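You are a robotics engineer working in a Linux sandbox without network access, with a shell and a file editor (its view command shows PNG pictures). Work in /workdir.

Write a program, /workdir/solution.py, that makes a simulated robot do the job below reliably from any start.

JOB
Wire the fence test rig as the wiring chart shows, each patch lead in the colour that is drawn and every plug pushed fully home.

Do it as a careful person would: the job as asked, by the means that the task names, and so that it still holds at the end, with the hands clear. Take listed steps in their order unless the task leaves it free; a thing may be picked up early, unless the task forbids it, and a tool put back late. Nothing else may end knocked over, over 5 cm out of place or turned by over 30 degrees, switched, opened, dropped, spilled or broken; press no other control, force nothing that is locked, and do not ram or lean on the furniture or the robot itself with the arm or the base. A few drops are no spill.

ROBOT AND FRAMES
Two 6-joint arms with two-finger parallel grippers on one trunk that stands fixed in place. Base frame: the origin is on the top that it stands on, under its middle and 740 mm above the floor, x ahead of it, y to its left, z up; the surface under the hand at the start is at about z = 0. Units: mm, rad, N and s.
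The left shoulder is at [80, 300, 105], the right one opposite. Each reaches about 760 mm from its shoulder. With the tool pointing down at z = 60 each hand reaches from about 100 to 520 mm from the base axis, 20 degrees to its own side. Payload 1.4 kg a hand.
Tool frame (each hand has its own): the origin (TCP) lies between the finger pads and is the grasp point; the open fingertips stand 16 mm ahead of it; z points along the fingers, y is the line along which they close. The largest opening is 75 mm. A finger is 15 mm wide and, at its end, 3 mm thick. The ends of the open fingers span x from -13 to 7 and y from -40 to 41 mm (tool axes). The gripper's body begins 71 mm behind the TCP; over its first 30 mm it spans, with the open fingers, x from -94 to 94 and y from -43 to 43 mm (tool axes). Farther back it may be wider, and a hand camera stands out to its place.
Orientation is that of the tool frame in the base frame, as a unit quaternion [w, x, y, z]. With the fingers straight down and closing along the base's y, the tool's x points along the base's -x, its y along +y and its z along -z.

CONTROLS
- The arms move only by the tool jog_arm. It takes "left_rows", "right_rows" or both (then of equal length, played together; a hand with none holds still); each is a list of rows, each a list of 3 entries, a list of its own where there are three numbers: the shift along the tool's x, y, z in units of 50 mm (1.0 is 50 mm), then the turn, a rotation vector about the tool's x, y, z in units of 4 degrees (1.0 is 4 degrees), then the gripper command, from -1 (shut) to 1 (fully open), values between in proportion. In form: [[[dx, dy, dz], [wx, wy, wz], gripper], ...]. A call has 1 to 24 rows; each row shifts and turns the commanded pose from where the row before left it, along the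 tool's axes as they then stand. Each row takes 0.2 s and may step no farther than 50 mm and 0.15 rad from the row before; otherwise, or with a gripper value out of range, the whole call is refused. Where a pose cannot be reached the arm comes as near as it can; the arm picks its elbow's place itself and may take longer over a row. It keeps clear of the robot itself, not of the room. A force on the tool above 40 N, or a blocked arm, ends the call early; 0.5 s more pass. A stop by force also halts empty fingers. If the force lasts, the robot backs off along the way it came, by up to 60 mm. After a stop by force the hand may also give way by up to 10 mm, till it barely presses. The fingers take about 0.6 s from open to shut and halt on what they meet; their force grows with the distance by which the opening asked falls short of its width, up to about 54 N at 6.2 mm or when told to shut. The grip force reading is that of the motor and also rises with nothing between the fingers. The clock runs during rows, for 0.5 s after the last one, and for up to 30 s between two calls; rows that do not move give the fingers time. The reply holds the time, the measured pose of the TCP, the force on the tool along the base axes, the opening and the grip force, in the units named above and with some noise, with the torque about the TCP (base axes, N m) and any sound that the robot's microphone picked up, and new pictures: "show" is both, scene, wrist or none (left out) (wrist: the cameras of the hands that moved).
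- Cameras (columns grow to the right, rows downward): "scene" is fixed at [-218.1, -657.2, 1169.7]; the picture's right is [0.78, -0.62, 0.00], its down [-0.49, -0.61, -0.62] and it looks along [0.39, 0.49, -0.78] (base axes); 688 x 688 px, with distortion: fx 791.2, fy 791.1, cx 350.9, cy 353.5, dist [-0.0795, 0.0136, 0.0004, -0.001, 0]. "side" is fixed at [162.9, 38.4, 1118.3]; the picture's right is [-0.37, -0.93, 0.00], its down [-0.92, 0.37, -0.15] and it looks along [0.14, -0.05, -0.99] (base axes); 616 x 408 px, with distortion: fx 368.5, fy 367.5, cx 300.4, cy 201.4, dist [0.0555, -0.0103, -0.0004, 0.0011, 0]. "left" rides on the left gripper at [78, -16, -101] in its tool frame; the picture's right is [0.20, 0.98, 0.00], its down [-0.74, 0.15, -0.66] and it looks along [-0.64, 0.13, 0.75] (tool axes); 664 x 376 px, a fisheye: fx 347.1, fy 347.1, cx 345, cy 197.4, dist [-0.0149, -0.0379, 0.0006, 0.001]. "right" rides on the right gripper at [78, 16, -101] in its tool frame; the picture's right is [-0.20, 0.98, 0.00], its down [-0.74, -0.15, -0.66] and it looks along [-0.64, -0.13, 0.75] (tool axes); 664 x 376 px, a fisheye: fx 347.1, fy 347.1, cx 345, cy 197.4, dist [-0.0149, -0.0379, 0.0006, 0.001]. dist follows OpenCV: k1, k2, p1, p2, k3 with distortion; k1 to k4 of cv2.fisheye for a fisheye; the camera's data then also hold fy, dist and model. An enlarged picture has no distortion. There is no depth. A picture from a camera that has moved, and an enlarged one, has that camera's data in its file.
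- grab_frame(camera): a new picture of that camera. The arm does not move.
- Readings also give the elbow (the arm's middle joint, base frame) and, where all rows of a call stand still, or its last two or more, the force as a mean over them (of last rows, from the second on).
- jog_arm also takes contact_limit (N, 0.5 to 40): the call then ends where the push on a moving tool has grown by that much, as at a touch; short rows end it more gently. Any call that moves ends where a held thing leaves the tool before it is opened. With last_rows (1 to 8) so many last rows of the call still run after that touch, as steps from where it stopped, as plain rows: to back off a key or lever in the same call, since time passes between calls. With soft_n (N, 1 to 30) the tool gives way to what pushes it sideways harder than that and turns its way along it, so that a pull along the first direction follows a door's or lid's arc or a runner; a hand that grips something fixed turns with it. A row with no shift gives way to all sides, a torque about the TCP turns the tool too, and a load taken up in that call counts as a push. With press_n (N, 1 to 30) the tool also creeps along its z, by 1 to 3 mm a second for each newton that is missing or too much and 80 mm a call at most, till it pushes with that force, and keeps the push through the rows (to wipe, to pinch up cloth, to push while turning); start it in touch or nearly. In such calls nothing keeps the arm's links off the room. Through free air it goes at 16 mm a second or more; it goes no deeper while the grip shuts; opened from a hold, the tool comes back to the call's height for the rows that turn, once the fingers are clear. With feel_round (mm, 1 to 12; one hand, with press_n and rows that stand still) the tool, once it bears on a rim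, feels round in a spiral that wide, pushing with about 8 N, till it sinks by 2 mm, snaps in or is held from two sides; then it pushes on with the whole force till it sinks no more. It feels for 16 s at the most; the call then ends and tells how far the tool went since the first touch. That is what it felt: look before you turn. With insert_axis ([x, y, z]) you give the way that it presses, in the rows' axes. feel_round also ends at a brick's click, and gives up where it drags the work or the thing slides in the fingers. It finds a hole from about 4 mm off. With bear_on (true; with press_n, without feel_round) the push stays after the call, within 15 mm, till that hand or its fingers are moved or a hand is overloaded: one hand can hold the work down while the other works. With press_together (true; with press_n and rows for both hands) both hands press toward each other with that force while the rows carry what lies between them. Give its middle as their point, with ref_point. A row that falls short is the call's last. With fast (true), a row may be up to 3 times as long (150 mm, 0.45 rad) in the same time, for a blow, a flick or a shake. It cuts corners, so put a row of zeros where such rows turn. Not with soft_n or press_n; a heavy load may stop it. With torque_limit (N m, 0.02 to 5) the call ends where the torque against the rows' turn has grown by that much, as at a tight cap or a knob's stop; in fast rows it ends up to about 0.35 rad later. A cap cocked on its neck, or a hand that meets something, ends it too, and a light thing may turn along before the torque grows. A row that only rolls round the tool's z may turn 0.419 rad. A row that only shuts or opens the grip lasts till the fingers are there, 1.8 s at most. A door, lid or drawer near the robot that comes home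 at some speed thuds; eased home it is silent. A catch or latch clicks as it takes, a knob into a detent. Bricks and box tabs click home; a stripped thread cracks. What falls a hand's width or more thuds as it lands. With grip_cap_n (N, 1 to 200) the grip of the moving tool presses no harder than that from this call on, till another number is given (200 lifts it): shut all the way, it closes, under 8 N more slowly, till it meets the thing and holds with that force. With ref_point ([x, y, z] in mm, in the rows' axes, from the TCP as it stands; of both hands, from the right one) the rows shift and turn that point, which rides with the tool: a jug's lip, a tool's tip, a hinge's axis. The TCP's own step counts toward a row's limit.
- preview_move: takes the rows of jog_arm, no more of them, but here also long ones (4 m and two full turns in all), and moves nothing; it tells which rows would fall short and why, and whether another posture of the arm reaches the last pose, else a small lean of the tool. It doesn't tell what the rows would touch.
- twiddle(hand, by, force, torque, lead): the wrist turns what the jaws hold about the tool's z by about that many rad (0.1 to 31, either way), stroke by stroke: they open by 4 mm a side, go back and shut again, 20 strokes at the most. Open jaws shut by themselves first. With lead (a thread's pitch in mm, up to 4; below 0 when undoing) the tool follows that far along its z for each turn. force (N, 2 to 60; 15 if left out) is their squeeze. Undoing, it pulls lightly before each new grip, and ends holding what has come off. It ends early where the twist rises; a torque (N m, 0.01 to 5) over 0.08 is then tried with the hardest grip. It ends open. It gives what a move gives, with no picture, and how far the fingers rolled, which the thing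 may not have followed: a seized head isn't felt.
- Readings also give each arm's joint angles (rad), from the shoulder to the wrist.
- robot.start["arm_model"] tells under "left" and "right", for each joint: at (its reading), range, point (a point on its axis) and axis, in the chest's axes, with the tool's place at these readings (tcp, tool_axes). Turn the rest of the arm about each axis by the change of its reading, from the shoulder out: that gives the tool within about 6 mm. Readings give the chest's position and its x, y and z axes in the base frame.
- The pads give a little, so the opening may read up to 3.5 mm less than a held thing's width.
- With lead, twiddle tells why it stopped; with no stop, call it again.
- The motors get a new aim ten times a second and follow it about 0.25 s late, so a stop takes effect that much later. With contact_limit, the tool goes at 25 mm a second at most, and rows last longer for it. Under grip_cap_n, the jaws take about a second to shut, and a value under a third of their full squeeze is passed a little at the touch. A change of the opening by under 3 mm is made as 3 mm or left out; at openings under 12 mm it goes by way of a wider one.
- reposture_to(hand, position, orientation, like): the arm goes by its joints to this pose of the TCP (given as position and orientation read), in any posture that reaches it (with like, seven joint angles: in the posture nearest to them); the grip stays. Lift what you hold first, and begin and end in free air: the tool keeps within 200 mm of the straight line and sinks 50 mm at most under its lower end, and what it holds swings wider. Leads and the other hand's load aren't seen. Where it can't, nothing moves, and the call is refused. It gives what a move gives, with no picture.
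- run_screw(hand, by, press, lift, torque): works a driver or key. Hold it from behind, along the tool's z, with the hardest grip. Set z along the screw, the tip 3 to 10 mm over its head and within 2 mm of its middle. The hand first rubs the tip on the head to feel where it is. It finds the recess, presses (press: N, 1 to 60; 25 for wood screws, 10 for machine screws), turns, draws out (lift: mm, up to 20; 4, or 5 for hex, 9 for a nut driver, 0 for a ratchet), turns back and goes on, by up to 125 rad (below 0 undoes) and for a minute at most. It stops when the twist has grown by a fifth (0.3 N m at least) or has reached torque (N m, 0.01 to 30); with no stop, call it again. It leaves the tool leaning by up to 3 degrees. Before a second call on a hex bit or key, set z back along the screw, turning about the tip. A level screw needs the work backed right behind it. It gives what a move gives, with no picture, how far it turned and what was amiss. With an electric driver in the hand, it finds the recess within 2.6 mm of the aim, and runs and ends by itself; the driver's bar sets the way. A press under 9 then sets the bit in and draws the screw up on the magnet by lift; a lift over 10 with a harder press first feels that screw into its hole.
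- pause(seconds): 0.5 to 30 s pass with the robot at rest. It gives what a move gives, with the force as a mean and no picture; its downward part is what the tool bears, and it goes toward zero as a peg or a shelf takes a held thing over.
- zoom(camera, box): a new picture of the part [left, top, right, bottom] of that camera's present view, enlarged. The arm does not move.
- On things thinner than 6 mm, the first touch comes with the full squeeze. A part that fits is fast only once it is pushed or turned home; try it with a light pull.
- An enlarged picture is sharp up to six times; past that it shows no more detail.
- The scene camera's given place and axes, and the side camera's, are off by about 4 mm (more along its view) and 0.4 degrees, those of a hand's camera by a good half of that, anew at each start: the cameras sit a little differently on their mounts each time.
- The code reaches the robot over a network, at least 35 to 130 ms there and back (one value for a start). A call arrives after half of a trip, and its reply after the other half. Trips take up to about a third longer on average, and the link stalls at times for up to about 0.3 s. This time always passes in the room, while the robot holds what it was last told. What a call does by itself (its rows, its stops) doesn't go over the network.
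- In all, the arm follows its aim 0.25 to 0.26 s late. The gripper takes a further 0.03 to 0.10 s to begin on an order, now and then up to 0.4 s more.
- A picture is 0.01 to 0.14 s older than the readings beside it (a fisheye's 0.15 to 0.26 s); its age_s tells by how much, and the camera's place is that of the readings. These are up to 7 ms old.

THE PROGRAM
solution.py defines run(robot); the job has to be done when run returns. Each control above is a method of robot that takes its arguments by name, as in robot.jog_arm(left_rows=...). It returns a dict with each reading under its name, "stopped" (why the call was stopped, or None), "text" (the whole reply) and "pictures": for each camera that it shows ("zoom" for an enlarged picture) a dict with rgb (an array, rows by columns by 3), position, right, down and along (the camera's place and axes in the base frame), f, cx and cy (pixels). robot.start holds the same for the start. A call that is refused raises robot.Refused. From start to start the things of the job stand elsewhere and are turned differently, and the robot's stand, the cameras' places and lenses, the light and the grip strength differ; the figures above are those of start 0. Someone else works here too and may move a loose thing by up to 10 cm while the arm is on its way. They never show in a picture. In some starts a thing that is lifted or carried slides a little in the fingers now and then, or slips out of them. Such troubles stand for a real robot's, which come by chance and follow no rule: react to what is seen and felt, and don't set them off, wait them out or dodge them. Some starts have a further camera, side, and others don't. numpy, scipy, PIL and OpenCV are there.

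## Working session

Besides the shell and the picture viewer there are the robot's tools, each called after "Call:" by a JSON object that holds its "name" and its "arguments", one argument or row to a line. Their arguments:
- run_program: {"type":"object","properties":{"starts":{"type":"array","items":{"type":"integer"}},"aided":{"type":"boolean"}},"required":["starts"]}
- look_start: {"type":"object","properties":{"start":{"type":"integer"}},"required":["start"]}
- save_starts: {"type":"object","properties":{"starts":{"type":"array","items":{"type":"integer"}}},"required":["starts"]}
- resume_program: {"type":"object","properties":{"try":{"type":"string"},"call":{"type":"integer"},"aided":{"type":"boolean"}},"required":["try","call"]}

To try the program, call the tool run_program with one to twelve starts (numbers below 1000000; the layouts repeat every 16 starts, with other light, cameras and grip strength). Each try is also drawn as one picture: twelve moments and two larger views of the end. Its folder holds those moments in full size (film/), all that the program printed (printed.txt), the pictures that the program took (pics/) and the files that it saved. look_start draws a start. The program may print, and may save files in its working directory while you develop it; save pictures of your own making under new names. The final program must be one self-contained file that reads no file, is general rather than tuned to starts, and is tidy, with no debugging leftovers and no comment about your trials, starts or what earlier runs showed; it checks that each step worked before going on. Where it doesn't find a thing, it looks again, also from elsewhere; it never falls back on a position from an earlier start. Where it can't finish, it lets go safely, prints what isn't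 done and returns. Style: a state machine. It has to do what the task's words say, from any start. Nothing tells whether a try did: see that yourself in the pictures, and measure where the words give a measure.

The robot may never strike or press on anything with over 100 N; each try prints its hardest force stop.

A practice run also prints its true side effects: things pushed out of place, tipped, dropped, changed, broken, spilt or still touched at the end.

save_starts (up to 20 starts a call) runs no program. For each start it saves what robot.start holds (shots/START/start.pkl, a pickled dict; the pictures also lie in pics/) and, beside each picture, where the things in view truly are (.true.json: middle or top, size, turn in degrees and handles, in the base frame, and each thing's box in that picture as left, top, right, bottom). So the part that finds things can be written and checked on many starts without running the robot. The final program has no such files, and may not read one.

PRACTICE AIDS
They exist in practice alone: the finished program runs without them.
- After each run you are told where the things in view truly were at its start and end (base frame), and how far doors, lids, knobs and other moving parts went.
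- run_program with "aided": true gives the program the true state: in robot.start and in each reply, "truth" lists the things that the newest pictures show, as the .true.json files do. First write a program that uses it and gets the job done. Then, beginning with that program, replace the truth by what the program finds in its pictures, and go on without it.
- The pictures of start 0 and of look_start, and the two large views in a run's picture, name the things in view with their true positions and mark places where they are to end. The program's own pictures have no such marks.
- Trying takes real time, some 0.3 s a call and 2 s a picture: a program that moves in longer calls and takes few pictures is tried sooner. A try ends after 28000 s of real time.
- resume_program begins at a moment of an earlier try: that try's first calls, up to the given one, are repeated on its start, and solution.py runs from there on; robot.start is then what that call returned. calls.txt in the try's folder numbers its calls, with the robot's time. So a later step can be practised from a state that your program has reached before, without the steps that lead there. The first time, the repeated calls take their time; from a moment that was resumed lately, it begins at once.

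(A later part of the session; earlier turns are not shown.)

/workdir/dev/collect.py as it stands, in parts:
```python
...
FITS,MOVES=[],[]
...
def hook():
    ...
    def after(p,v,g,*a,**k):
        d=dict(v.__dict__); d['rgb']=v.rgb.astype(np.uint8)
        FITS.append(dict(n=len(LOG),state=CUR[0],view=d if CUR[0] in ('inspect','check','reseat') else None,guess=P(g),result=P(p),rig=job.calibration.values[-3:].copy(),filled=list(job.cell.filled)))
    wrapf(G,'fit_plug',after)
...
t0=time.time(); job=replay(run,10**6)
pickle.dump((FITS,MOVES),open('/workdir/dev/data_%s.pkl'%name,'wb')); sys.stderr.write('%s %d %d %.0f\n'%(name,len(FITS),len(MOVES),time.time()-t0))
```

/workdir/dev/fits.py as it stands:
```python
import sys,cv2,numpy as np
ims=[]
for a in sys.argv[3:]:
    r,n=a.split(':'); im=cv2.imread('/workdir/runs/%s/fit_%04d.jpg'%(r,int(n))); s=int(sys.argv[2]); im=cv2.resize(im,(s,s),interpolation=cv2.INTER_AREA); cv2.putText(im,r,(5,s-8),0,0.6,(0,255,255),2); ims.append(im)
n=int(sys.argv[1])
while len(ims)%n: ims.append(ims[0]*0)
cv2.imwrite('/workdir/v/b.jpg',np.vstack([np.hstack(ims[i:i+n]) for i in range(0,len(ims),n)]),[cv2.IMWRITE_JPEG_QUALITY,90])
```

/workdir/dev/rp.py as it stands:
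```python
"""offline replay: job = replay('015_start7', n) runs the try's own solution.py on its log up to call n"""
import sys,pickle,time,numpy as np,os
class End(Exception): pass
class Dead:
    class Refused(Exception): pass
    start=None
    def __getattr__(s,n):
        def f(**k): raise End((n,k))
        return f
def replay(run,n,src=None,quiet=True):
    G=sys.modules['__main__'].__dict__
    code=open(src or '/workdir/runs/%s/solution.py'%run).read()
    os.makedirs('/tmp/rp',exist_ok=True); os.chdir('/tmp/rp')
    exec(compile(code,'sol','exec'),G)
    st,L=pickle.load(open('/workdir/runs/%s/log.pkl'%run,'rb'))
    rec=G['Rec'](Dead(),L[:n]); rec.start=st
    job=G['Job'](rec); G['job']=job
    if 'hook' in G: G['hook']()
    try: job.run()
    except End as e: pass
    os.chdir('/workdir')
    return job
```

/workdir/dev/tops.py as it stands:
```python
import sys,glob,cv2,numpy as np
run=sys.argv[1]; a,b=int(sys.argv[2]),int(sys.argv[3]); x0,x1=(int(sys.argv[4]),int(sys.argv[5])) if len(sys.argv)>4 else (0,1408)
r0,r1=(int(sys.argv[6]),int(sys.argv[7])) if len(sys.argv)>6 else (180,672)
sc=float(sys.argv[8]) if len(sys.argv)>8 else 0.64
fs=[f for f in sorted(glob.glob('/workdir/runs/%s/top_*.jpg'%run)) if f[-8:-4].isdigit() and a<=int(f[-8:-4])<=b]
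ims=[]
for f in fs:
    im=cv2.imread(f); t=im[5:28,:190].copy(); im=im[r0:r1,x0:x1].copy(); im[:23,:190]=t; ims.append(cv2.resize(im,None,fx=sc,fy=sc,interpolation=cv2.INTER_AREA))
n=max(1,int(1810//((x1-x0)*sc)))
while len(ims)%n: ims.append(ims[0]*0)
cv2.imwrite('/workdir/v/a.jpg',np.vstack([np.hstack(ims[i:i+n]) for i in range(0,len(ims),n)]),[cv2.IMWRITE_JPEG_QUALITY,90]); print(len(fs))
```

```bash
cd /workdir; cat src/m3_bench.py; sed -n 200,340p src/m2_rig.py
```

```text
# ---------------------------------------------------------------- the bench and the leads on it

COLOURS = ('red', 'black', 'green', 'yellow')
PLUG_RADIUS, BODY_HALF, PIN_END, RELIEF_END = 7.5, 13.5, 28.5, 21.5  # from the middle of the plug's body
REST_HEIGHT = 6.9  # of a plug's axis when it lies on the bench
CABLE_LENGTH = 353.


@dataclasses.dataclass(eq=False)
class Plug:
    """A plug's pose: the middle of its body, and axes whose first one points along the pin."""
    colour: str
    position: np.ndarray
    axes: np.ndarray
    score: float = 0.

    @property
    def heading(self):
        return math.atan2(self.axes[1, 0], self.axes[0, 0])

    def at(self, along):
        return self.position + along * self.axes[:, 0]

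    def around(self, along, across):
        """A level grid of points about the plug."""
        return self.position + box_corners(along, across, (0.,)) @ turn(UP * self.heading).T

    def into(self, origin, axes):
        return Plug(self.colour, (self.position - origin) @ axes, axes.T @ self.axes, self.score)

    def out_of(self, origin, axes):
        return Plug(self.colour, origin + axes @ self.position, axes @ self.axes, self.score)


def arm_capsules(calibration, hand, q):
    """An arm as capsules (end, end, radius): pedestal, upper arm, forearm, wrist, gripper, fingers, camera."""
    tcp, tool, _, points = calibration.links(hand, q)
    return [(points[0] * [1, 1, 0], points[1], 55.), (points[1], points[2], 50.), (points[2], points[3], 48.),
            (points[3], points[5], 55.), (points[5], tcp + tool @ [-35, 0, -70], 75.),
            (tcp + tool @ [-35, 0, -70], tcp, 45.), (tcp + tool @ [-20, 0, -115], tcp + tool @ [90, 0, -110], 35.)]


FOOT = np.array([65., 128., 42.])  # half sizes and height of the room that an arm's foot takes
POLE = [(0 * UP, 25 * UP, 55.), (0 * UP, 1200 * UP, 22.)]  # capsules: the foot and the shaft of the robot's mast


def segment_gap(a0, a1, b0, b1):
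    """Least distance between segments (broadcasts over leading axes)."""
    u, v, w = a1 - a0, b1 - b0, a0 - b0
    uu, uv, vv, uw, vw = [(p * q).sum(-1) for p, q in ((u, u), (u, v), (v, v), (u, w), (v, w))]
    s = np.clip((uv * vw - vv * uw) / np.maximum(uu * vv - uv * uv, 1e-6), 0, 1)
    t = np.clip((uv * s + vw) / np.maximum(vv, 1e-6), 0, 1)
    s = np.clip((uv * t - uw) / np.maximum(uu, 1e-6), 0, 1)
    return np.linalg.norm(w + s[..., None] * u - t[..., None] * v, axis=-1)


def likeness(rgb):
    """How much each pixel looks like each colour of lead, from 0 to 1; rgb is 1 for the bare bench."""
    tints = colour_maps(rgb * 140.)
    maps = {colour: np.clip((tint - 0.2) / 0.6, 0, 1) for colour, tint in tints.items()}
    maps['red'] = maps['red'] * (1 - np.clip(tints['yellow'] - 0.4, 0, 1))
    maps['black'] = np.clip((0.74 - rgb.max(-1)) / 0.26, 0, 1) * (1 - np.maximum.reduce(list(maps.values())))
    return maps


class Bench:
    """The bench from above at 1 mm a cell, pieced together from views; the robot is at the bottom."""
    FAR, LEFT, SHAPE, HEIGHT = 730., 688., (672, 1408), 5.
    COARSE = 16

    def __init__(self, calibration, filled):
        self.calibration, self.filled = calibration, filled
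        self.rgb = np.ones(self.SHAPE + (3,), np.float32)
        self.quality = np.zeros(self.SHAPE, np.float32)
        self.maps, self.sighted = likeness(self.rgb), []
        depth, along = calibration.rig.to_rig(self.grid(self.COARSE))[..., 0], calibration.rig.along(self.grid(self.COARSE))
        self.interest = np.where((depth > -250) & (depth < 0) & (along > -160) & (along < 830), 1., 0.4 * (depth < 70))

    @classmethod
    def cell(cls, points):
        return np.stack([cls.LEFT - points[..., 1], cls.FAR - points[..., 0]], -1)

    @classmethod
    def grid(cls, step=1):
        rows, columns = np.mgrid[:cls.SHAPE[0] // step, :cls.SHAPE[1] // step] * step + (step - 1) / 2
        return np.stack([cls.FAR - rows, cls.LEFT - columns, np.full(rows.shape, cls.HEIGHT)], -1)

    def in_zone(self, points):
        """Whether points lie on the bench, before the boxes or beside them."""
        depth, along = self.calibration.rig.to_rig(points)[..., 0], self.calibration.rig.along(points)
        return (along > -BENCH[1, 1]) & (along < -BENCH[0, 1]) & (depth < np.where((along < -30) | (along > 715), BENCH[1, 0], -2))

    def out_of_sight(self, view, points):
        """Whether a box, a seated plug or an arm stands between a view and these points."""
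        rig = self.calibration.rig
        blocked = sample(view.hidden_by_hand(0.012).astype(np.float32), view.pixels(points), 1.) > 0
        origin = rig.to_rig(view.origin)
        rays = rig.to_rig(points) - origin + 1e-9
        for low, high in obstacles(self.filled):
            near, far = (low - 2 - origin) / rays, (high + 2 - origin) / rays
            blocked |= np.minimum(near, far).max(-1) < np.minimum(np.maximum(near, far).min(-1), 1.)
        for hand in HANDS:
            capsules = arm_capsules(self.calibration, hand, view.postures[hand])
            foot = capsules[0][0]
            blocked |= (np.abs(points - foot)[..., :2] < [48, 112]).all(-1)
            for a, b, radius in capsules[:3] + POLE[:1] if hand == view.hand else capsules:
                blocked |= segment_gap(view.origin, points, a, b) < radius
        return blocked

    def worth(self, view, step):
        """How well a view shows each cell of a coarser grid: 0 where hidden, more for near and steep."""
        points = self.grid(step)
        rays = points - view.origin
        distance = np.linalg.norm(rays, axis=-1)
        steepness = -rays[..., 2] / distance
        shown = (steepness > 0.45) & view.shows(points, 4) & self.in_zone(points)
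        shown[shown] = ~self.out_of_sight(view, points[shown])
        return np.where(shown, steepness ** 2 * 300. / distance, 0.).astype(np.float32)

    def add(self, view):
        """Takes in a view: its plugs, and its pixels where they are the best so far."""
        quality = cv2.resize(self.worth(view, 4), self.SHAPE[::-1], interpolation=cv2.INTER_NEAREST)
        valid = cv2.erode((quality > 0).astype(np.uint8), np.ones((3, 3), np.uint8))
        if valid.sum() < 5000:
            return
        rgb = sample(view.rgb, view.pixels(self.grid()))
        rgb /= np.median(rgb[valid > 0], 0)
        grey = cv2.resize(rgb.min(-1) * valid, None, fx=0.25, fy=0.25, interpolation=cv2.INTER_AREA)
        light = cv2.morphologyEx(grey, cv2.MORPH_CLOSE, np.ones((11, 11), np.uint8))
        light = blur(light, 1.5) / np.maximum(blur((light > 0).astype(np.float32), 1.5), 0.01)
        rgb /= np.maximum(cv2.resize(light, self.SHAPE[::-1]), 0.45)[..., None]
        rgb[valid == 0] = 1.
        inside = np.minimum(cv2.distanceTransform(valid, cv2.DIST_L2, 3), 25.) / 25.
        quality = blur(quality, 3.) * inside
        for colour, image in likeness(rgb).items():
            for plug in self.detect(colour, image):
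                whole = (sample(valid, self.cell(plug.around(np.arange(-27, 14, 4), (-4, 0, 4)))) > 0).mean() > 0.85
                if whole and unit(view.origin - plug.position)[2] > 0.58:
                    self.sighted.append((float(sample(quality, self.cell(plug.position))), plug))
        better = quality > self.quality
        self.rgb[better], self.quality[better] = rgb[better], quality[better]
        self.maps = likeness(self.rgb)

    def forget(self, shape=None, margin=0.):
        """Drops what is known of the bench round a shape, or of all of it."""
        def stale(points):
            return np.full(points.shape[:-1], True) if shape is None else beyond(points, shape) < margin

        cells = cv2.resize(stale(self.grid(4)).astype(np.uint8), self.SHAPE[::-1], interpolation=cv2.INTER_NEAREST) > 0
        self.rgb[cells], self.quality[cells] = 1., 0.
        self.sighted = [(quality, plug) for quality, plug in self.sighted if not stale(plug.position)]
        self.maps = likeness(self.rgb)

    def correct(self, plug):
        """Puts a plug that was measured from close by in the place of its sightings."""
        self.sighted = [(1., Plug(plug.colour, plug.position, turn(UP * plug.heading), 1.4))] + [
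            entry for entry in self.sighted if entry[1].colour != plug.colour
            or (np.abs((entry[1].position - plug.position) @ plug.axes)[:2] > [34, 13]).any()]

    def expect(self, shape):
        """Marks a shape as worth a close look."""
        self.interest[beyond(self.grid(self.COARSE), shape) < 45] = 1.

    def value(self, colour, points):
        return sample(self.maps[colour], self.cell(points))

    def clutter(self, points):
        """1 where a lead lies, 0 on the bare bench, in between where unseen."""
        unseen = sample(self.quality, self.cell(points)) == 0
        return np.maximum.reduce([self.value(colour, points) for colour in COLOURS] + [0.4 * unseen])

    @classmethod
    def detect(cls, colour, image):
        """The plugs in a map of one colour."""
        parts = [(box_corners(np.arange(-11, 12, 2), (-5, -2.5, 0, 2.5, 5)), 1.),  # body
                 (box_corners(np.arange(-28, -15, 2), (-1.5, 0, 1.5)), 0.35),  # strain relief and cable
                 (box_corners(np.arange(-10, 11, 4), (-12, 12)), -0.3),  # beside the body
                 (box_corners((-21, -19, 19, 21), (-7, 7)), -0.3),  # off its corners
                 (box_corners((19, 21, 23, 26, 29, 32, 35), (-3, 0, 3)), -0.25)]  # round the bare pin
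        thick = cv2.distanceTransform((blur(image, 1.) > 0.5).astype(np.uint8), cv2.DIST_L2, 5)
        rows, columns = np.nonzero((thick[::2, ::2] > 4.2) & (cv2.dilate(thick, np.ones((31, 31)))[::2, ::2] < 17))
        if not len(rows):
            return []
        places = np.stack([cls.FAR - 2. * rows, cls.LEFT - 2. * columns], 1)
        headings = np.radians(np.arange(0, 360, 7.5))
        spin = np.array([turn(UP * heading)[:2, :2].T for heading in headings])

        def rate(at):
            return sum(weight * sample(image, cls.cell(at[:, None, None] + part @ spin)).mean(-1)
                       for part, weight in parts)

        scores = np.vstack([rate(places[k:k + 200]) for k in range(0, len(places), 200)])
        found = []
        while scores.max() > 0.8 and len(found) < 16:
            index, way = np.unravel_index(scores.argmax(), scores.shape)
            near = (np.linalg.norm(places - places[index], axis=1) < 5)[:, None] & (
                np.abs(wrap(headings - headings[way])) < 0.3)
            weights = np.exp((scores - scores.max()) / 0.02) * near
            heading = np.angle((weights.sum(0) * np.exp(1j * headings)).sum())
            middle = weights.sum(1) @ places / weights.sum()
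            found.append(Plug(colour, np.r_[middle, REST_HEIGHT], turn(UP * heading), float(scores.max())))
            local = (places - middle) @ spin[way].T
            scores[(np.abs(local[:, 0]) < 24) & (np.abs(local[:, 1]) < 11)] = 0
        return found

    def plugs(self, colour):
        """The loose plugs of one colour, each as its best view showed it."""
        found = []
        for quality, plug in sorted(self.sighted, key=lambda entry: -entry[1].score - 0.3 * entry[0]):
            outdone = quality < 0.65 * sample(self.quality, self.cell(plug.position)) and plug.score < 1.2
            if plug.colour == colour and not outdone and not any(
                    (np.abs((plug.position - other.position) @ other.axes)[:2] < [34, 13]).all() for other in found):
                found.append(plug)
        return found

    def trace(self, colour, start, heading, goals, step=5., beam=400):
        """Follows a cable from a point. Gives (cost, path) or None for each goal: (point, heading, looseness)."""
        others = np.maximum.reduce([self.maps[c] for c in COLOURS if c != colour])
        width = cv2.distanceTransform((self.maps[colour] > 0.5).astype(np.uint8), cv2.DIST_L2, 3)
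        price = 1 - np.clip(blur(self.maps[colour], 1.) * 1.25, 0, 1) + 0.04 * np.clip(width - 4, 0, 5)
        price = np.minimum(price, 1 - 0.65 * cv2.dilate(others, np.ones((3, 3))))
        price = np.where(self.quality > 0, price, 0.3).astype(np.float32) * 2.5
        bends = np.radians([-24, -16, -10, -5, 0, 5, 10, 16, 24])
        paths, angle, bend = np.array(start, float)[None, None, :2], np.array([heading]), np.zeros(1)
        cost, results = np.zeros(1), [None] * len(goals)
        for count in range(1, int(1.2 * CABLE_LENGTH / step)):
            parent, choice = np.divmod(np.arange(len(cost) * len(bends)), len(bends))
            angle, smooth = angle[parent] + bends[choice], bend[parent]
            move = step * np.stack([np.cos(angle), np.sin(angle)], 1)
            ends = paths[parent, -1] + move
            cost = (cost[parent] + 2. * bends[choice] ** 2 + 4. * (bends[choice] - smooth) ** 2
                    + (sample(price, self.cell(ends), 1.) + sample(price, self.cell(ends - move / 2), 1.)) / 2)
            order = np.argsort(cost)
            state = np.round(np.c_[ends / 3., angle / 0.2]).astype(np.int64)[order] @ [1 << 24, 1 << 12, 1]
            keep = order[np.sort(np.unique(state, return_index=True)[1])[:beam]]
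            paths = np.concatenate([paths[parent[keep]], ends[keep, None]], 1)
            angle, cost, bend = angle[keep], cost[keep], (0.6 * smooth + 0.4 * bends[choice])[keep]
            for index, (point, arrival, looseness) in enumerate(goals):
                gap = np.linalg.norm(paths[:, -1] - point[:2], axis=1) / looseness
                misses = (gap / 4) ** 2 + (wrap(angle - arrival) / 0.4) ** 2 / looseness
                total = cost + misses + ((count * step - CABLE_LENGTH) / 22) ** 2 / looseness
                best = total.argmin()
                if gap[best] < 14 and (results[index] is None or total[best] < results[index][0]):
                    results[index] = (float(total[best]), paths[best])
        return results
    SPREAD = np.array(([0.035] * 6 + [0.004] * 3 + [2.2] * 3 + [0.003] * 3 + [4.]) * 2 + [100., 100., 0.03])
    PLAY = np.array([0.0022, 0.0014, 0.001, 0.0024, 0.0018, 0.0024])  # of each joint, from view to view

    def __init__(self, start):
        self.chains = {hand: Chain(start, hand) for hand in HANDS}
        self.mounts = {}
        for hand in HANDS:
            picture, rot = start['pictures'][hand], orientation(start, hand)
            axes = np.array([picture['right'], picture['down'], picture['along']], float).T
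            self.mounts[hand] = (rot.T @ (np.array(picture['position']) - start[hand + '_position']),
                                 Rotation.from_matrix(rot.T @ axes).as_matrix())
        self.values, self.prior = np.zeros_like(self.SPREAD), np.zeros_like(self.SPREAD)
        self.sightings, self.fingertips, self.rig = {}, [], None

    def _part(self, hand):
        return slice(self.ARM * HANDS.index(hand), self.ARM * (HANDS.index(hand) + 1))

    def _levers(self, hand, q):
        """Gravity's lever about the three pitch joints, of order 1."""
        tcp, _, axes, points = self.chains[hand].links(q)
        weights = np.array([0.3 * points[2] + 0.5 * points[3] + 0.2 * tcp, 0.7 * points[3] + 0.3 * tcp,
                            0.5 * points[5] + 0.5 * tcp]) - points[1:4]
        return (weights[:, 0] * axes[1:4, 1] - weights[:, 1] * axes[1:4, 0]) / [250., 250., 100.]

    def error(self, hand, q):
        """True minus read joint angles."""
        values = self.values[self._part(hand)]
        return values[:6] + np.r_[0., values[6:9] * self._levers(hand, q), 0., 0.]

    def links(self, hand, q):
        """True TCP, tool axes, joint axes and points on them, at these readings."""
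        tcp, tool, axes, points = self.chains[hand].links(q + self.error(hand, q))
        return tcp + tool[:, 2] * self.values[self._part(hand)][15], tool, axes, points

    def tool_pose(self, hand, q):
        return self.links(hand, q)[:2]

    def joints_for(self, hand, position, rot, guess):
        """Readings at which the tool truly has that pose, and their margin to the joints' limits."""
        true, margin = self.chains[hand].solve(position - rot[:, 2] * self.values[self._part(hand)][15], rot, guess)
        read = true - self.error(hand, true)
        return read, min(margin, self.chains[hand].margin(read))

    def mount(self, hand):
        values, (origin, axes) = self.values[self._part(hand)], self.mounts[hand]
        return origin + values[9:12], turn(values[12:15]) @ axes

    def place(self, view, play=0.):
        """Gives a view its true pose."""
        origin, axes = self.mount(view.hand)
        view.tcp, view.tool = self.tool_pose(view.hand, view.joints + play)
        view.origin, view.axes = view.tcp + view.tool @ origin, view.tool @ axes
        return view

    @staticmethod
    def _sighting(view, sockets):
        return [name for name, _ in sockets], view.local_rays([pixel for _, pixel in sockets])

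    def note(self, view, sockets):
        if sockets:
            self.sightings[view] = self._sighting(view, sockets)

    def guess_rig(self):
        """First pose of the rig, from the sightings of the controller."""
        middle = np.mean([controller_discs(view.origin, rays @ view.axes.T)[1]
                          for view, (_, rays) in self.sightings.items()], 0)
        self.values[-3:] = self.prior[-3:] = [middle[0], middle[1] + SOCKETS['BAT +'][0], 0.]
        self.rig = Rig(*self.values[-3:])

    @staticmethod
    def _ray_terms(origin, axes, points, rays):
        """Angular residuals of measured rays, and their change per shift and turn of the camera."""
        offsets = points - origin
        distance, rays = np.linalg.norm(offsets, axis=1), rays @ axes.T
        first = unit(np.cross(rays, axes[:, 1]))
        across = np.stack([first, np.cross(rays, first)], 1)
        residual = np.einsum('nij,nj->ni', across, unit(offsets)).ravel()
        slope = np.concatenate([-across / distance[:, None, None], np.cross(across, rays[:, None])], 2)
        return residual, slope.reshape(-1, 6)

    def _view_terms(self, view, names, rays):
        self.place(view)
        points = np.array([self.rig.socket(name) for name in names])
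        residual, slope = self._ray_terms(view.origin, view.axes, points, rays)
        _, _, axes, pivots = self.links(view.hand, view.joints)
        joints = slope @ np.vstack([np.cross(axes, view.origin - pivots).T, axes.T])
        shifts, jac = slope[:, :3] @ view.tool, np.zeros((len(residual), len(self.values)))
        jac[:, self._part(view.hand)] = np.c_[joints, joints[:, 1:4] * self._levers(view.hand, view.joints),
                                              shifts, slope[:, 3:] @ view.tool, shifts[:, 2]]
        swing = np.repeat(np.cross(UP, points - self.rig.origin), 2, 0)
        jac[:, -3:] = -np.c_[slope[:, :2], (slope[:, :3] * swing).sum(1)]
        return residual, jac, joints * self.PLAY

    @staticmethod
    def _weight(view, residual, scatter, noise):
        """Weight matrix of a view's residuals: the joints' play is shared, and strays count less."""
        variance, shared = np.full(len(residual), (noise / view.focal[0]) ** 2 + 1e-4 ** 2), scatter @ scatter.T
        own = (variance * np.linalg.solve(shared * 400 + np.diag(variance), residual)).reshape(-1, 2)
        weight = np.linalg.inv(shared + np.diag(variance + np.repeat((own ** 2).sum(1), 2) / 2))
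        return weight / max(1., residual @ weight @ residual / (3. * len(residual)))

    def refine(self, view, sockets):
        """Takes the joints' play out of one view's pose, by the sockets that it shows."""
        if len(sockets) > 1:
            residual, _, scatter = self._view_terms(view, *self._sighting(view, sockets))
            play = self.PLAY * (scatter.T @ self._weight(view, residual, scatter, 0.3) @ residual)
            self.place(view, -play)

    def solve(self, noise=0.15, rounds=6):
        """Robust least squares over all sightings (noise in pixels). Returns their median misfit in rad."""
        for _ in range(rounds):
            normal = np.diag(self.SPREAD ** -2.)
            gradient, misfits = normal @ (self.values - self.prior), []
            for view, (names, rays) in self.sightings.items():
                residual, jac, scatter = self._view_terms(view, names, rays)
                weight = self._weight(view, residual, scatter, noise)
                normal, gradient = normal + jac.T @ weight @ jac, gradient + jac.T @ weight @ residual
                misfits += list(np.linalg.norm(residual.reshape(-1, 2), axis=1))
            for hand, corner, ray in self.fingertips:
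                residual, slope = self._ray_terms(*self.mount(hand), corner[None], ray[None])
                jac = np.zeros((2, len(self.values)))
                jac[:, self._part(hand)][:, 9:15] = slope / 0.001
                normal, gradient = normal + jac.T @ jac, gradient + jac.T @ residual / 0.001
            self.values -= np.linalg.solve(normal, gradient)
            self.rig = Rig(*self.values[-3:])
        for view in self.sightings:
            self.place(view)
        return float(np.median(misfits))


def orientation(reply, hand):
    w, x, y, z = reply[hand + '_orientation']
    return Rotation.from_quat([x, y, z, w]).as_matrix()


def read_joints(reply, hand, chain):
    """The joint readings, refined by the finer reading of the TCP's position."""
    q = np.array(reply[hand + '_joint angles'], float)[Chain.MOVING]
    jac = chain.jacobian(q)[:3]
    gap = np.array(reply[hand + '_position']) - chain.pose(q)[0]
    return q + jac.T @ np.linalg.solve(jac @ jac.T + 1e4 * np.eye(3), gap)
```

```bash
cd /workdir; ls -la runs/020_start1/log.pkl; sed -i "s/view=d if CUR\[0\] in ('inspect','check','reseat') else None/view=d,wide=len(a)>1 and a[1]==24/" dev/collect.py
python - <<'E'
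s=open('/workdir/dev/collect.py').read()
s=s.replace("        d=dict(v.__dict__); d['rgb']=v.rgb.astype(np.uint8)\n","        if len(a)>1 and a[1]==24: return\n        d=dict(v.__dict__); d['rgb']=cv2.imencode('.png',v.rgb.astype(np.uint8))[1].tobytes()\n")
s=s.replace("sys.stderr.write('%s %d %d %.0f\\n'%(name,len(FITS),len(MOVES),time.time()-t0))","import resource; sys.stderr.write('%s %d %d %.0f s %d MB\\n'%(name,len(FITS),len(MOVES),time.time()-t0,resource.getrusage(0).ru_maxrss/1000))")
open('/workdir/dev/collect.py','w').write(s)
E
(for r in 020_start1 020_start9 019_start2; do OMP_NUM_THREADS=1 python dev/collect.py $r >/dev/null; done) 2>/tmp/c1.txt &
(for r in 020_start10 020_start12; do OMP_NUM_THREADS=1 python dev/collect.py $r >/dev/null; done) 2>/tmp/c2.txt &
sleep 5; awk '/^\[553\]/,/^\[586\]/' runs/020_start9/notes.txt | cut -c1-150 | grep -v "settle\|slide"
```

```text
-rw-r--r-- 1 agent agent 79915999 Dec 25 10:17 runs/020_start1/log.pkl
```

```bash
cd /workdir; python dev/fits.py 4 400 020_start9:558 020_start9:565 020_start9:574 020_start9:578 020_start12:718 020_start12:632 020_start10:566 020_start10:618;  python dev/tops.py 020_start9 390 480 850 1400 200 620 0.62
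```

```text
6
```

View /workdir/v/b.jpg

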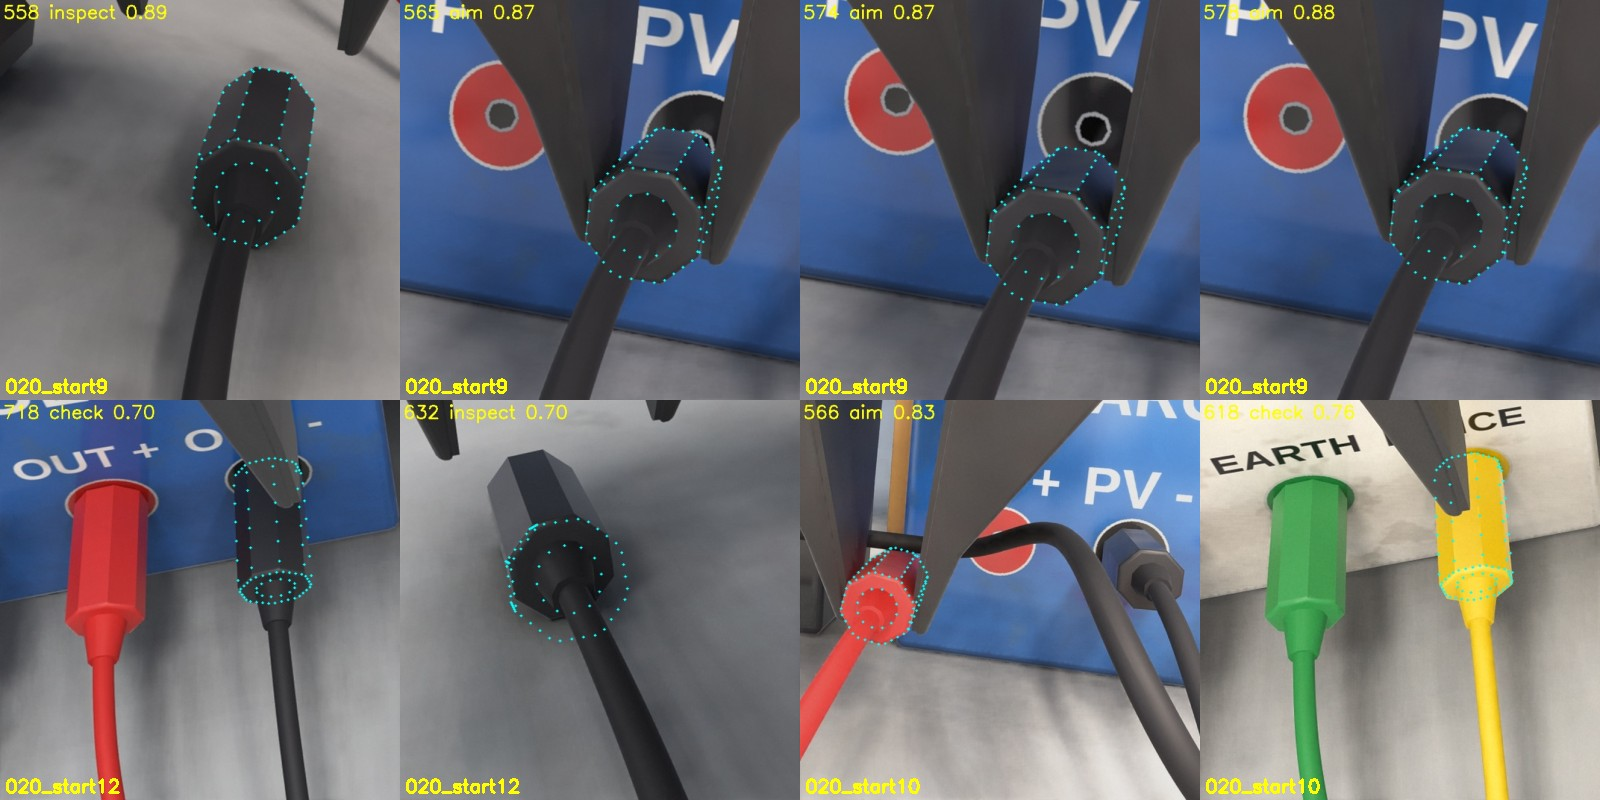

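View /workdir/v/a.jpg

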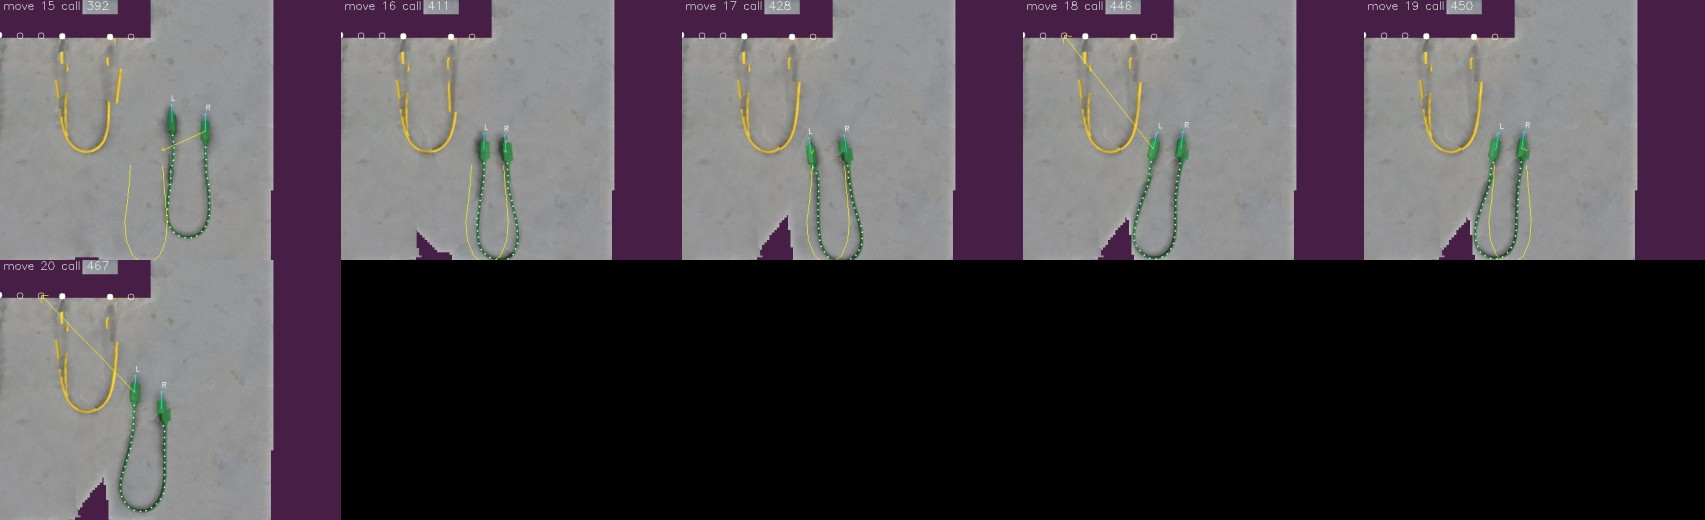

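```bash
cd /workdir; python dev/fits.py 4 380 019_start2:278 019_start2:300 019_start2:431 019_start2:466 019_start2:599 019_start2:700 019_start1:360 019_start2:704 2>&1 | tail -1;  grep -h "Lost hold\|thud" runs/0*/notes.txt | head; grep -l "Lost hold\|thud" runs/0*/notes.txt; for n in 278 300 431 466 599 700; do grep -h "^\[$n\]   fit" runs/019_start2/notes.txt | cut -c1-130; done; cat /tmp/c1.txt /tmp/c2.txt;  sed -n '/^\[565\]/,/^\[582\]/p' runs/020_start9/notes.txt | cut -c1-130 | grep -v "settle\|slide"
```

```text
[612] heard thud
runs/019_start5/notes.txt
[278]   fit 0.59 black [437.7 123.4  35.1] moved [-2.1  0.8  1. ] [-6.6  0.7  0.5] in hand [  7.9   0.8 -12.6]
[300]   fit 0.62 black [433.7 -55.8  41.1] moved [-5.7  0.4  3.7] [5.6 6.  0.8] in hand [  5.8   0.4 -10.3]
[431]   fit 0.69 black [433.5 234.7  35.8] moved [-1.8  1.3  1.6] [-10.    1.1   0.1] in hand [  9.5   1.3 -12.1]
[466]   fit 0.66 black [436.5  13.3  34. ] moved [-3.3  1.1  2.8] [-8.   2.3 -0.2] in hand [  8.4   1.1 -11.8]
[599]   fit 0.55 red [436.7 158.7  37.7] moved [-0.7  0.8  3.2] [-9.5  1.8  0.2] in hand [  8.4   0.8 -11.3]
[700]   fit 0.64 red [439.   48.3  34.1] moved [-2.   1.1  0.7] [11.5  1.1 -0.8] in hand [  9.6   1.1 -12.5]
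[565]   fit 0.87 black [438.3  55.2  35.8] moved [0.6 0.5 0.5] [-0.8 -0.3 -0.1] in hand [ 11.2   0.5 -10.4]
[565]   ring [-0.  -1.1  0.7]
[565] aim -> SEEK t=1771 cpu=1.8 calls=4 tip [-9.4  1.2  0.3]
[568]   push (10.0, 10.0, 2) [ 5.9 -0.4  1.4] [-14.88, 2.35, 1.69]
[568] seek -> PRESS t=1781 cpu=0.1 calls=3 tip [ 5.9 -0.4  1.4]
[569]   push (12.0, 26.0, 4) [ 4.2 -0.7 -1.9] None
[570]   push (5.0, 0.0, 2) [-13.1  -0.1  -6. ] None
[570] press -> AIM t=1787 cpu=0.0 calls=2 
[574]   fit 0.87 black [435.7  54.1  31.3] moved [-0.2 -0.   0.1] [-0.5  0.  -0.2] in hand [ 10.9   0.4 -10.4]
[574]   ring [-0.  -0.4  1. ]
[574] aim -> AIM t=1792 cpu=0.5 calls=4 tip [-12.   -0.9  -5.1]
[578]   fit 0.88 black [438.   54.3  37. ] moved [0.1 0.  0. ] [ 0.1 -0.1  0. ] in hand [ 11.1   0.5 -10.3]
[578]   ring [-0.  -0.   0.9]
[578] aim -> SEEK t=1799 cpu=0.5 calls=4 tip [-9.6 -0.7  1.3]
[581]   push (10.0, 10.0, 2) [13.2  1.9  1.2] [-9.9, 1.74, -3.57]
[581] seek -> PRESS t=1808 cpu=0.1 calls=3 tip [13.2  1.9  1.2]
[582] heard snap
```

View /workdir/v/b.jpg

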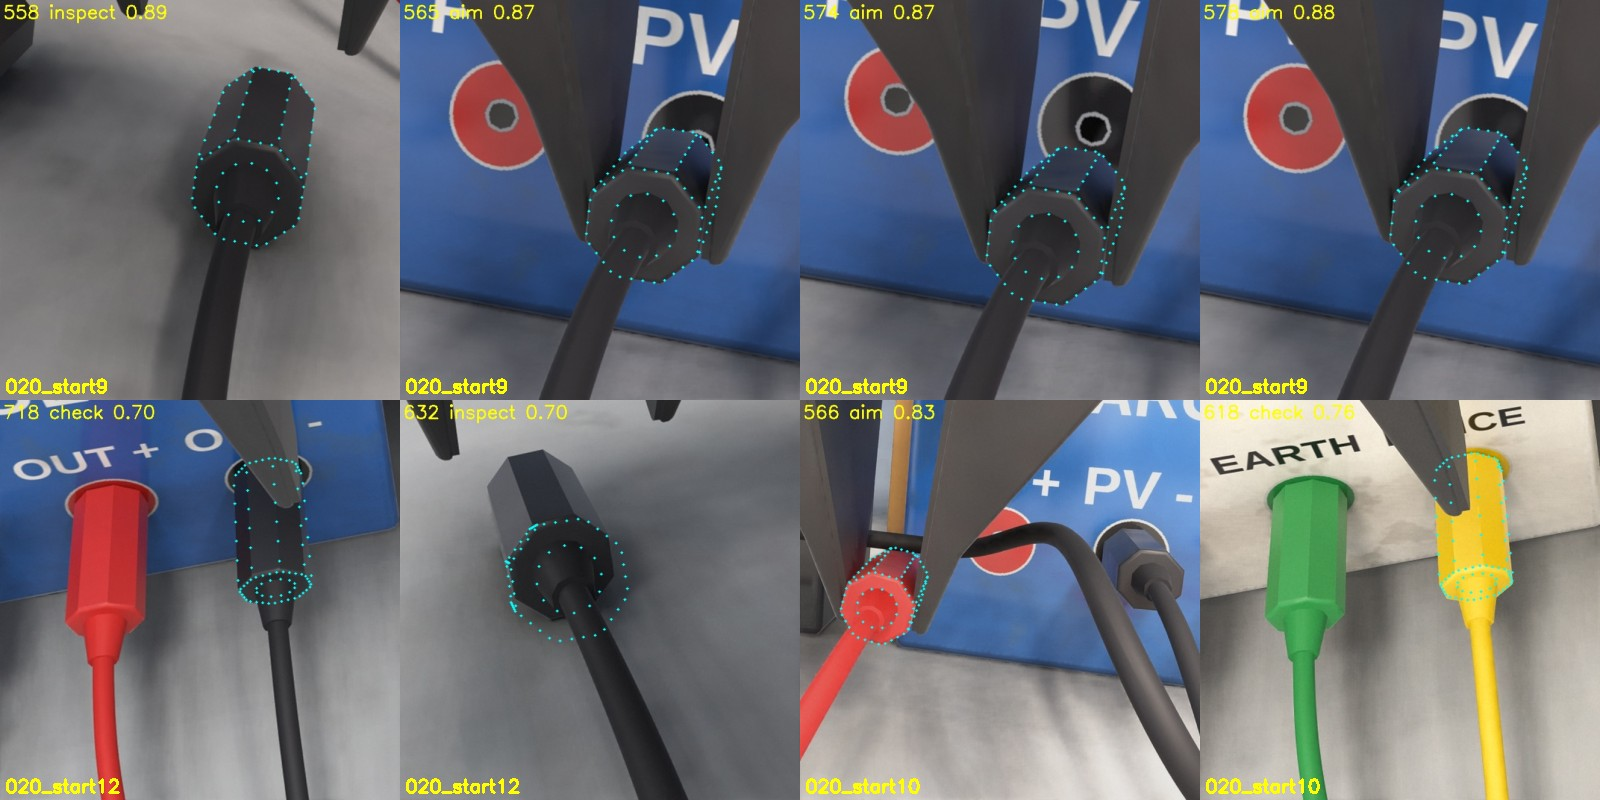

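```bash
cd /workdir; python dev/fits.py 4 380 019_start2:278 019_start2:300 019_start2:431 019_start2:466 019_start2:599 019_start2:700 019_start1:360 2>&1 | tail -1; grep -A3 "^\[278\]   fit\|^\[599\]   fit" runs/019_start2/notes.txt | cut -c1-130; grep "fit" runs/019_start2/notes.txt | awk '{print $1,$3,$4}' | tr '\n' ' '
```

```text
[278]   fit 0.59 black [437.7 123.4  35.1] moved [-2.1  0.8  1. ] [-6.6  0.7  0.5] in hand [  7.9   0.8 -12.6]
[278]   ring [-0.   1.1  0.9]
[278] aim -> SEEK t=702 cpu=2.3 calls=4 tip [-11.5  -1.   -1.1]
[281]   push (10.0, 10.0, 2) [10.2  2.   1.3] [-12.18, 1.37, -0.69]
--
[599]   fit 0.55 red [436.7 158.7  37.7] moved [-0.7  0.8  3.2] [-9.5  1.8  0.2] in hand [  8.4   0.8 -11.3]
[599]   ring [-0.   1.4  0.7]
[599] aim -> SEEK t=1493 cpu=2.1 calls=4 tip [-11.8  -0.2   0.9]
[602]   push (10.0, 10.0, 2) [13.9  1.1  2.3] [-10.01, 0.71, -2.63]
[72] 0.92 red [92] 0.92 yellow [99] 0.86 yellow [105] 0.90 yellow [114] 0.90 yellow [121] 0.85 yellow [127] 0.90 yellow [136] 0.90 green [143] 0.87 green [149] 0.92 green [158] 0.88 green [165] 0.88 green [171] 0.88 green [181] 0.87 red [250] 0.89 red [271] 0.91 black [278] 0.59 black [284] 0.89 black [293] 0.91 black [300] 0.62 black [313] 0.83 black [320] 0.89 black [326] 0.90 black [338] 0.90 black [359] 0.92 black [366] 0.88 black [372] 0.90 black [383] 0.85 black [390] 0.88 black [396] 0.90 black [406] 0.91 black [424] 0.90 black [431] 0.69 black [437] 0.91 black [448] 0.52 black [459] 0.82 black [466] 0.66 black [472] 0.91 black [482] 0.75 red [502] 0.88 red [509] 0.85 red [515] 0.90 red [526] 0.82 red [533] 0.83 red [539] 0.80 red [549] 0.93 red [572] 0.81 red [592] 0.79 red [599] 0.55 red [605] 0.88 red [616] 0.39 red [629] 0.90 red [636] 0.80 red [642] 0.90 red [651] 0.92 red [671] 0.92 red [678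] 0.80 red [684] 0.89 red [693] 0.89 red [700] 0.64 red [706] 0.89 red 
```

View /workdir/v/b.jpg

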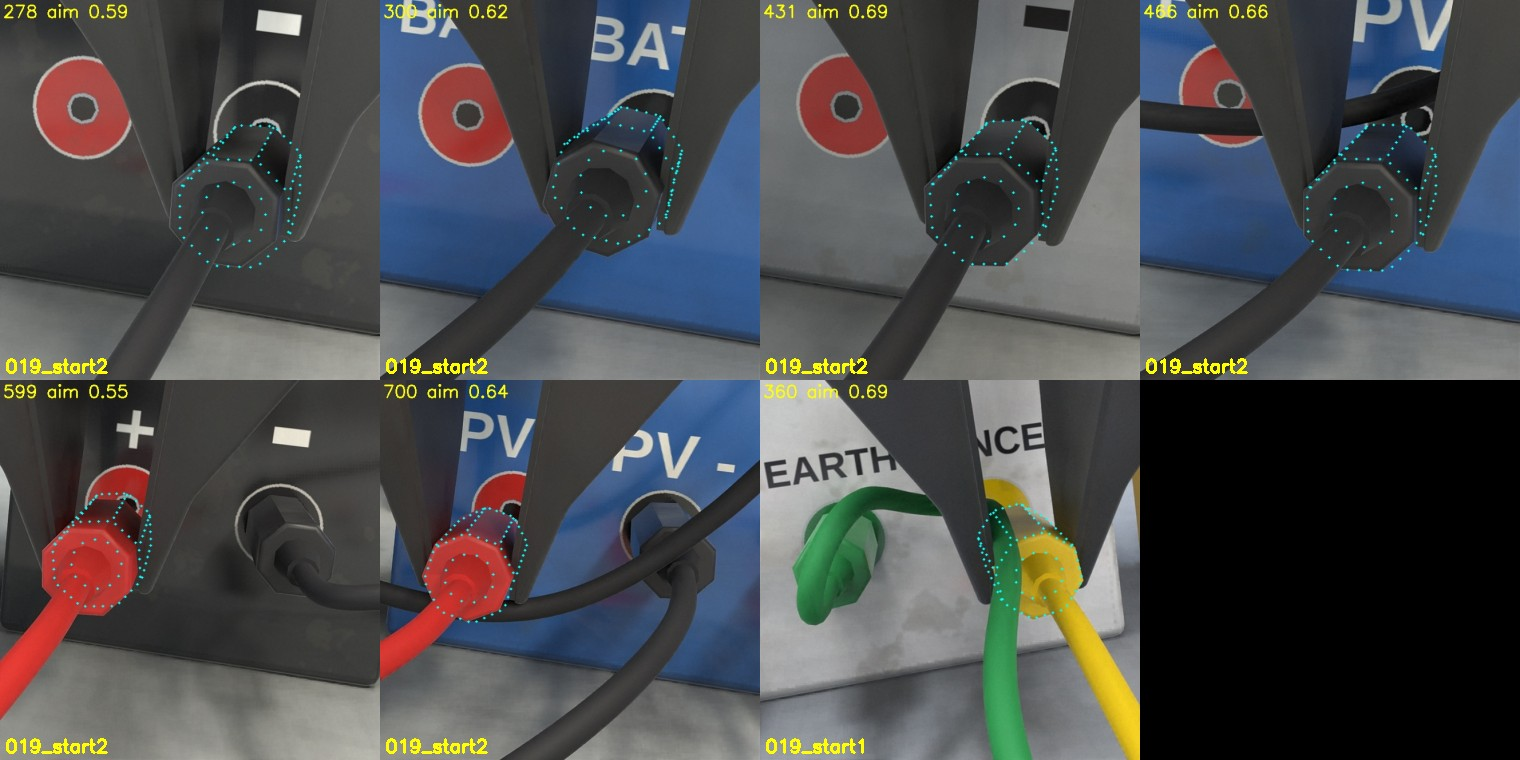

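```bash
sleep 200; cat /tmp/c1.txt /tmp/c2.txt; ps aux | grep collect | grep -v grep | awk '{print $6/1000,$10,$13}'; cat /workdir/dev/ed.py
```

```text
020_start1 65 29 200 s 653 MB
Traceback (most recent call last):
  File "/workdir/dev/collect.py", line 19, in <module>
    t0=time.time(); job=replay(run,10**6)
                        ~~~~~~^^^^^^^^^^^
  File "<string>", line 19, in replay
  File "sol", line 1827, in run
  File "sol", line 2315, in g
  File "sol", line 1912, in survey
  File "sol", line 1208, in look
KeyError: 'left'
020_start10 63 23 167 s 646 MB
607.7 3:25 020_start12
565.328 2:23 019_start2
def sub(path, old, new, count=1):
    p='/workdir/src/'+path if '/' not in path else path
    s=open(p).read()
    assert s.count(old)>=1, ('missing', path, old[:70])
    assert count==0 or s.count(old)==count, ('ambiguous', path, old[:70], s.count(old))
    open(p,'w').write(s.replace(old,new))
def between(path, a, b, new):
    p='/workdir/src/'+path if '/' not in path else path
    s=open(p).read(); assert s.count(a)==1, ('start', a, s.count(a)); i=s.index(a); j=s.index(b,i+len(a)) if b else len(s)
    open(p,'w').write(s[:i]+new+s[j:])
```

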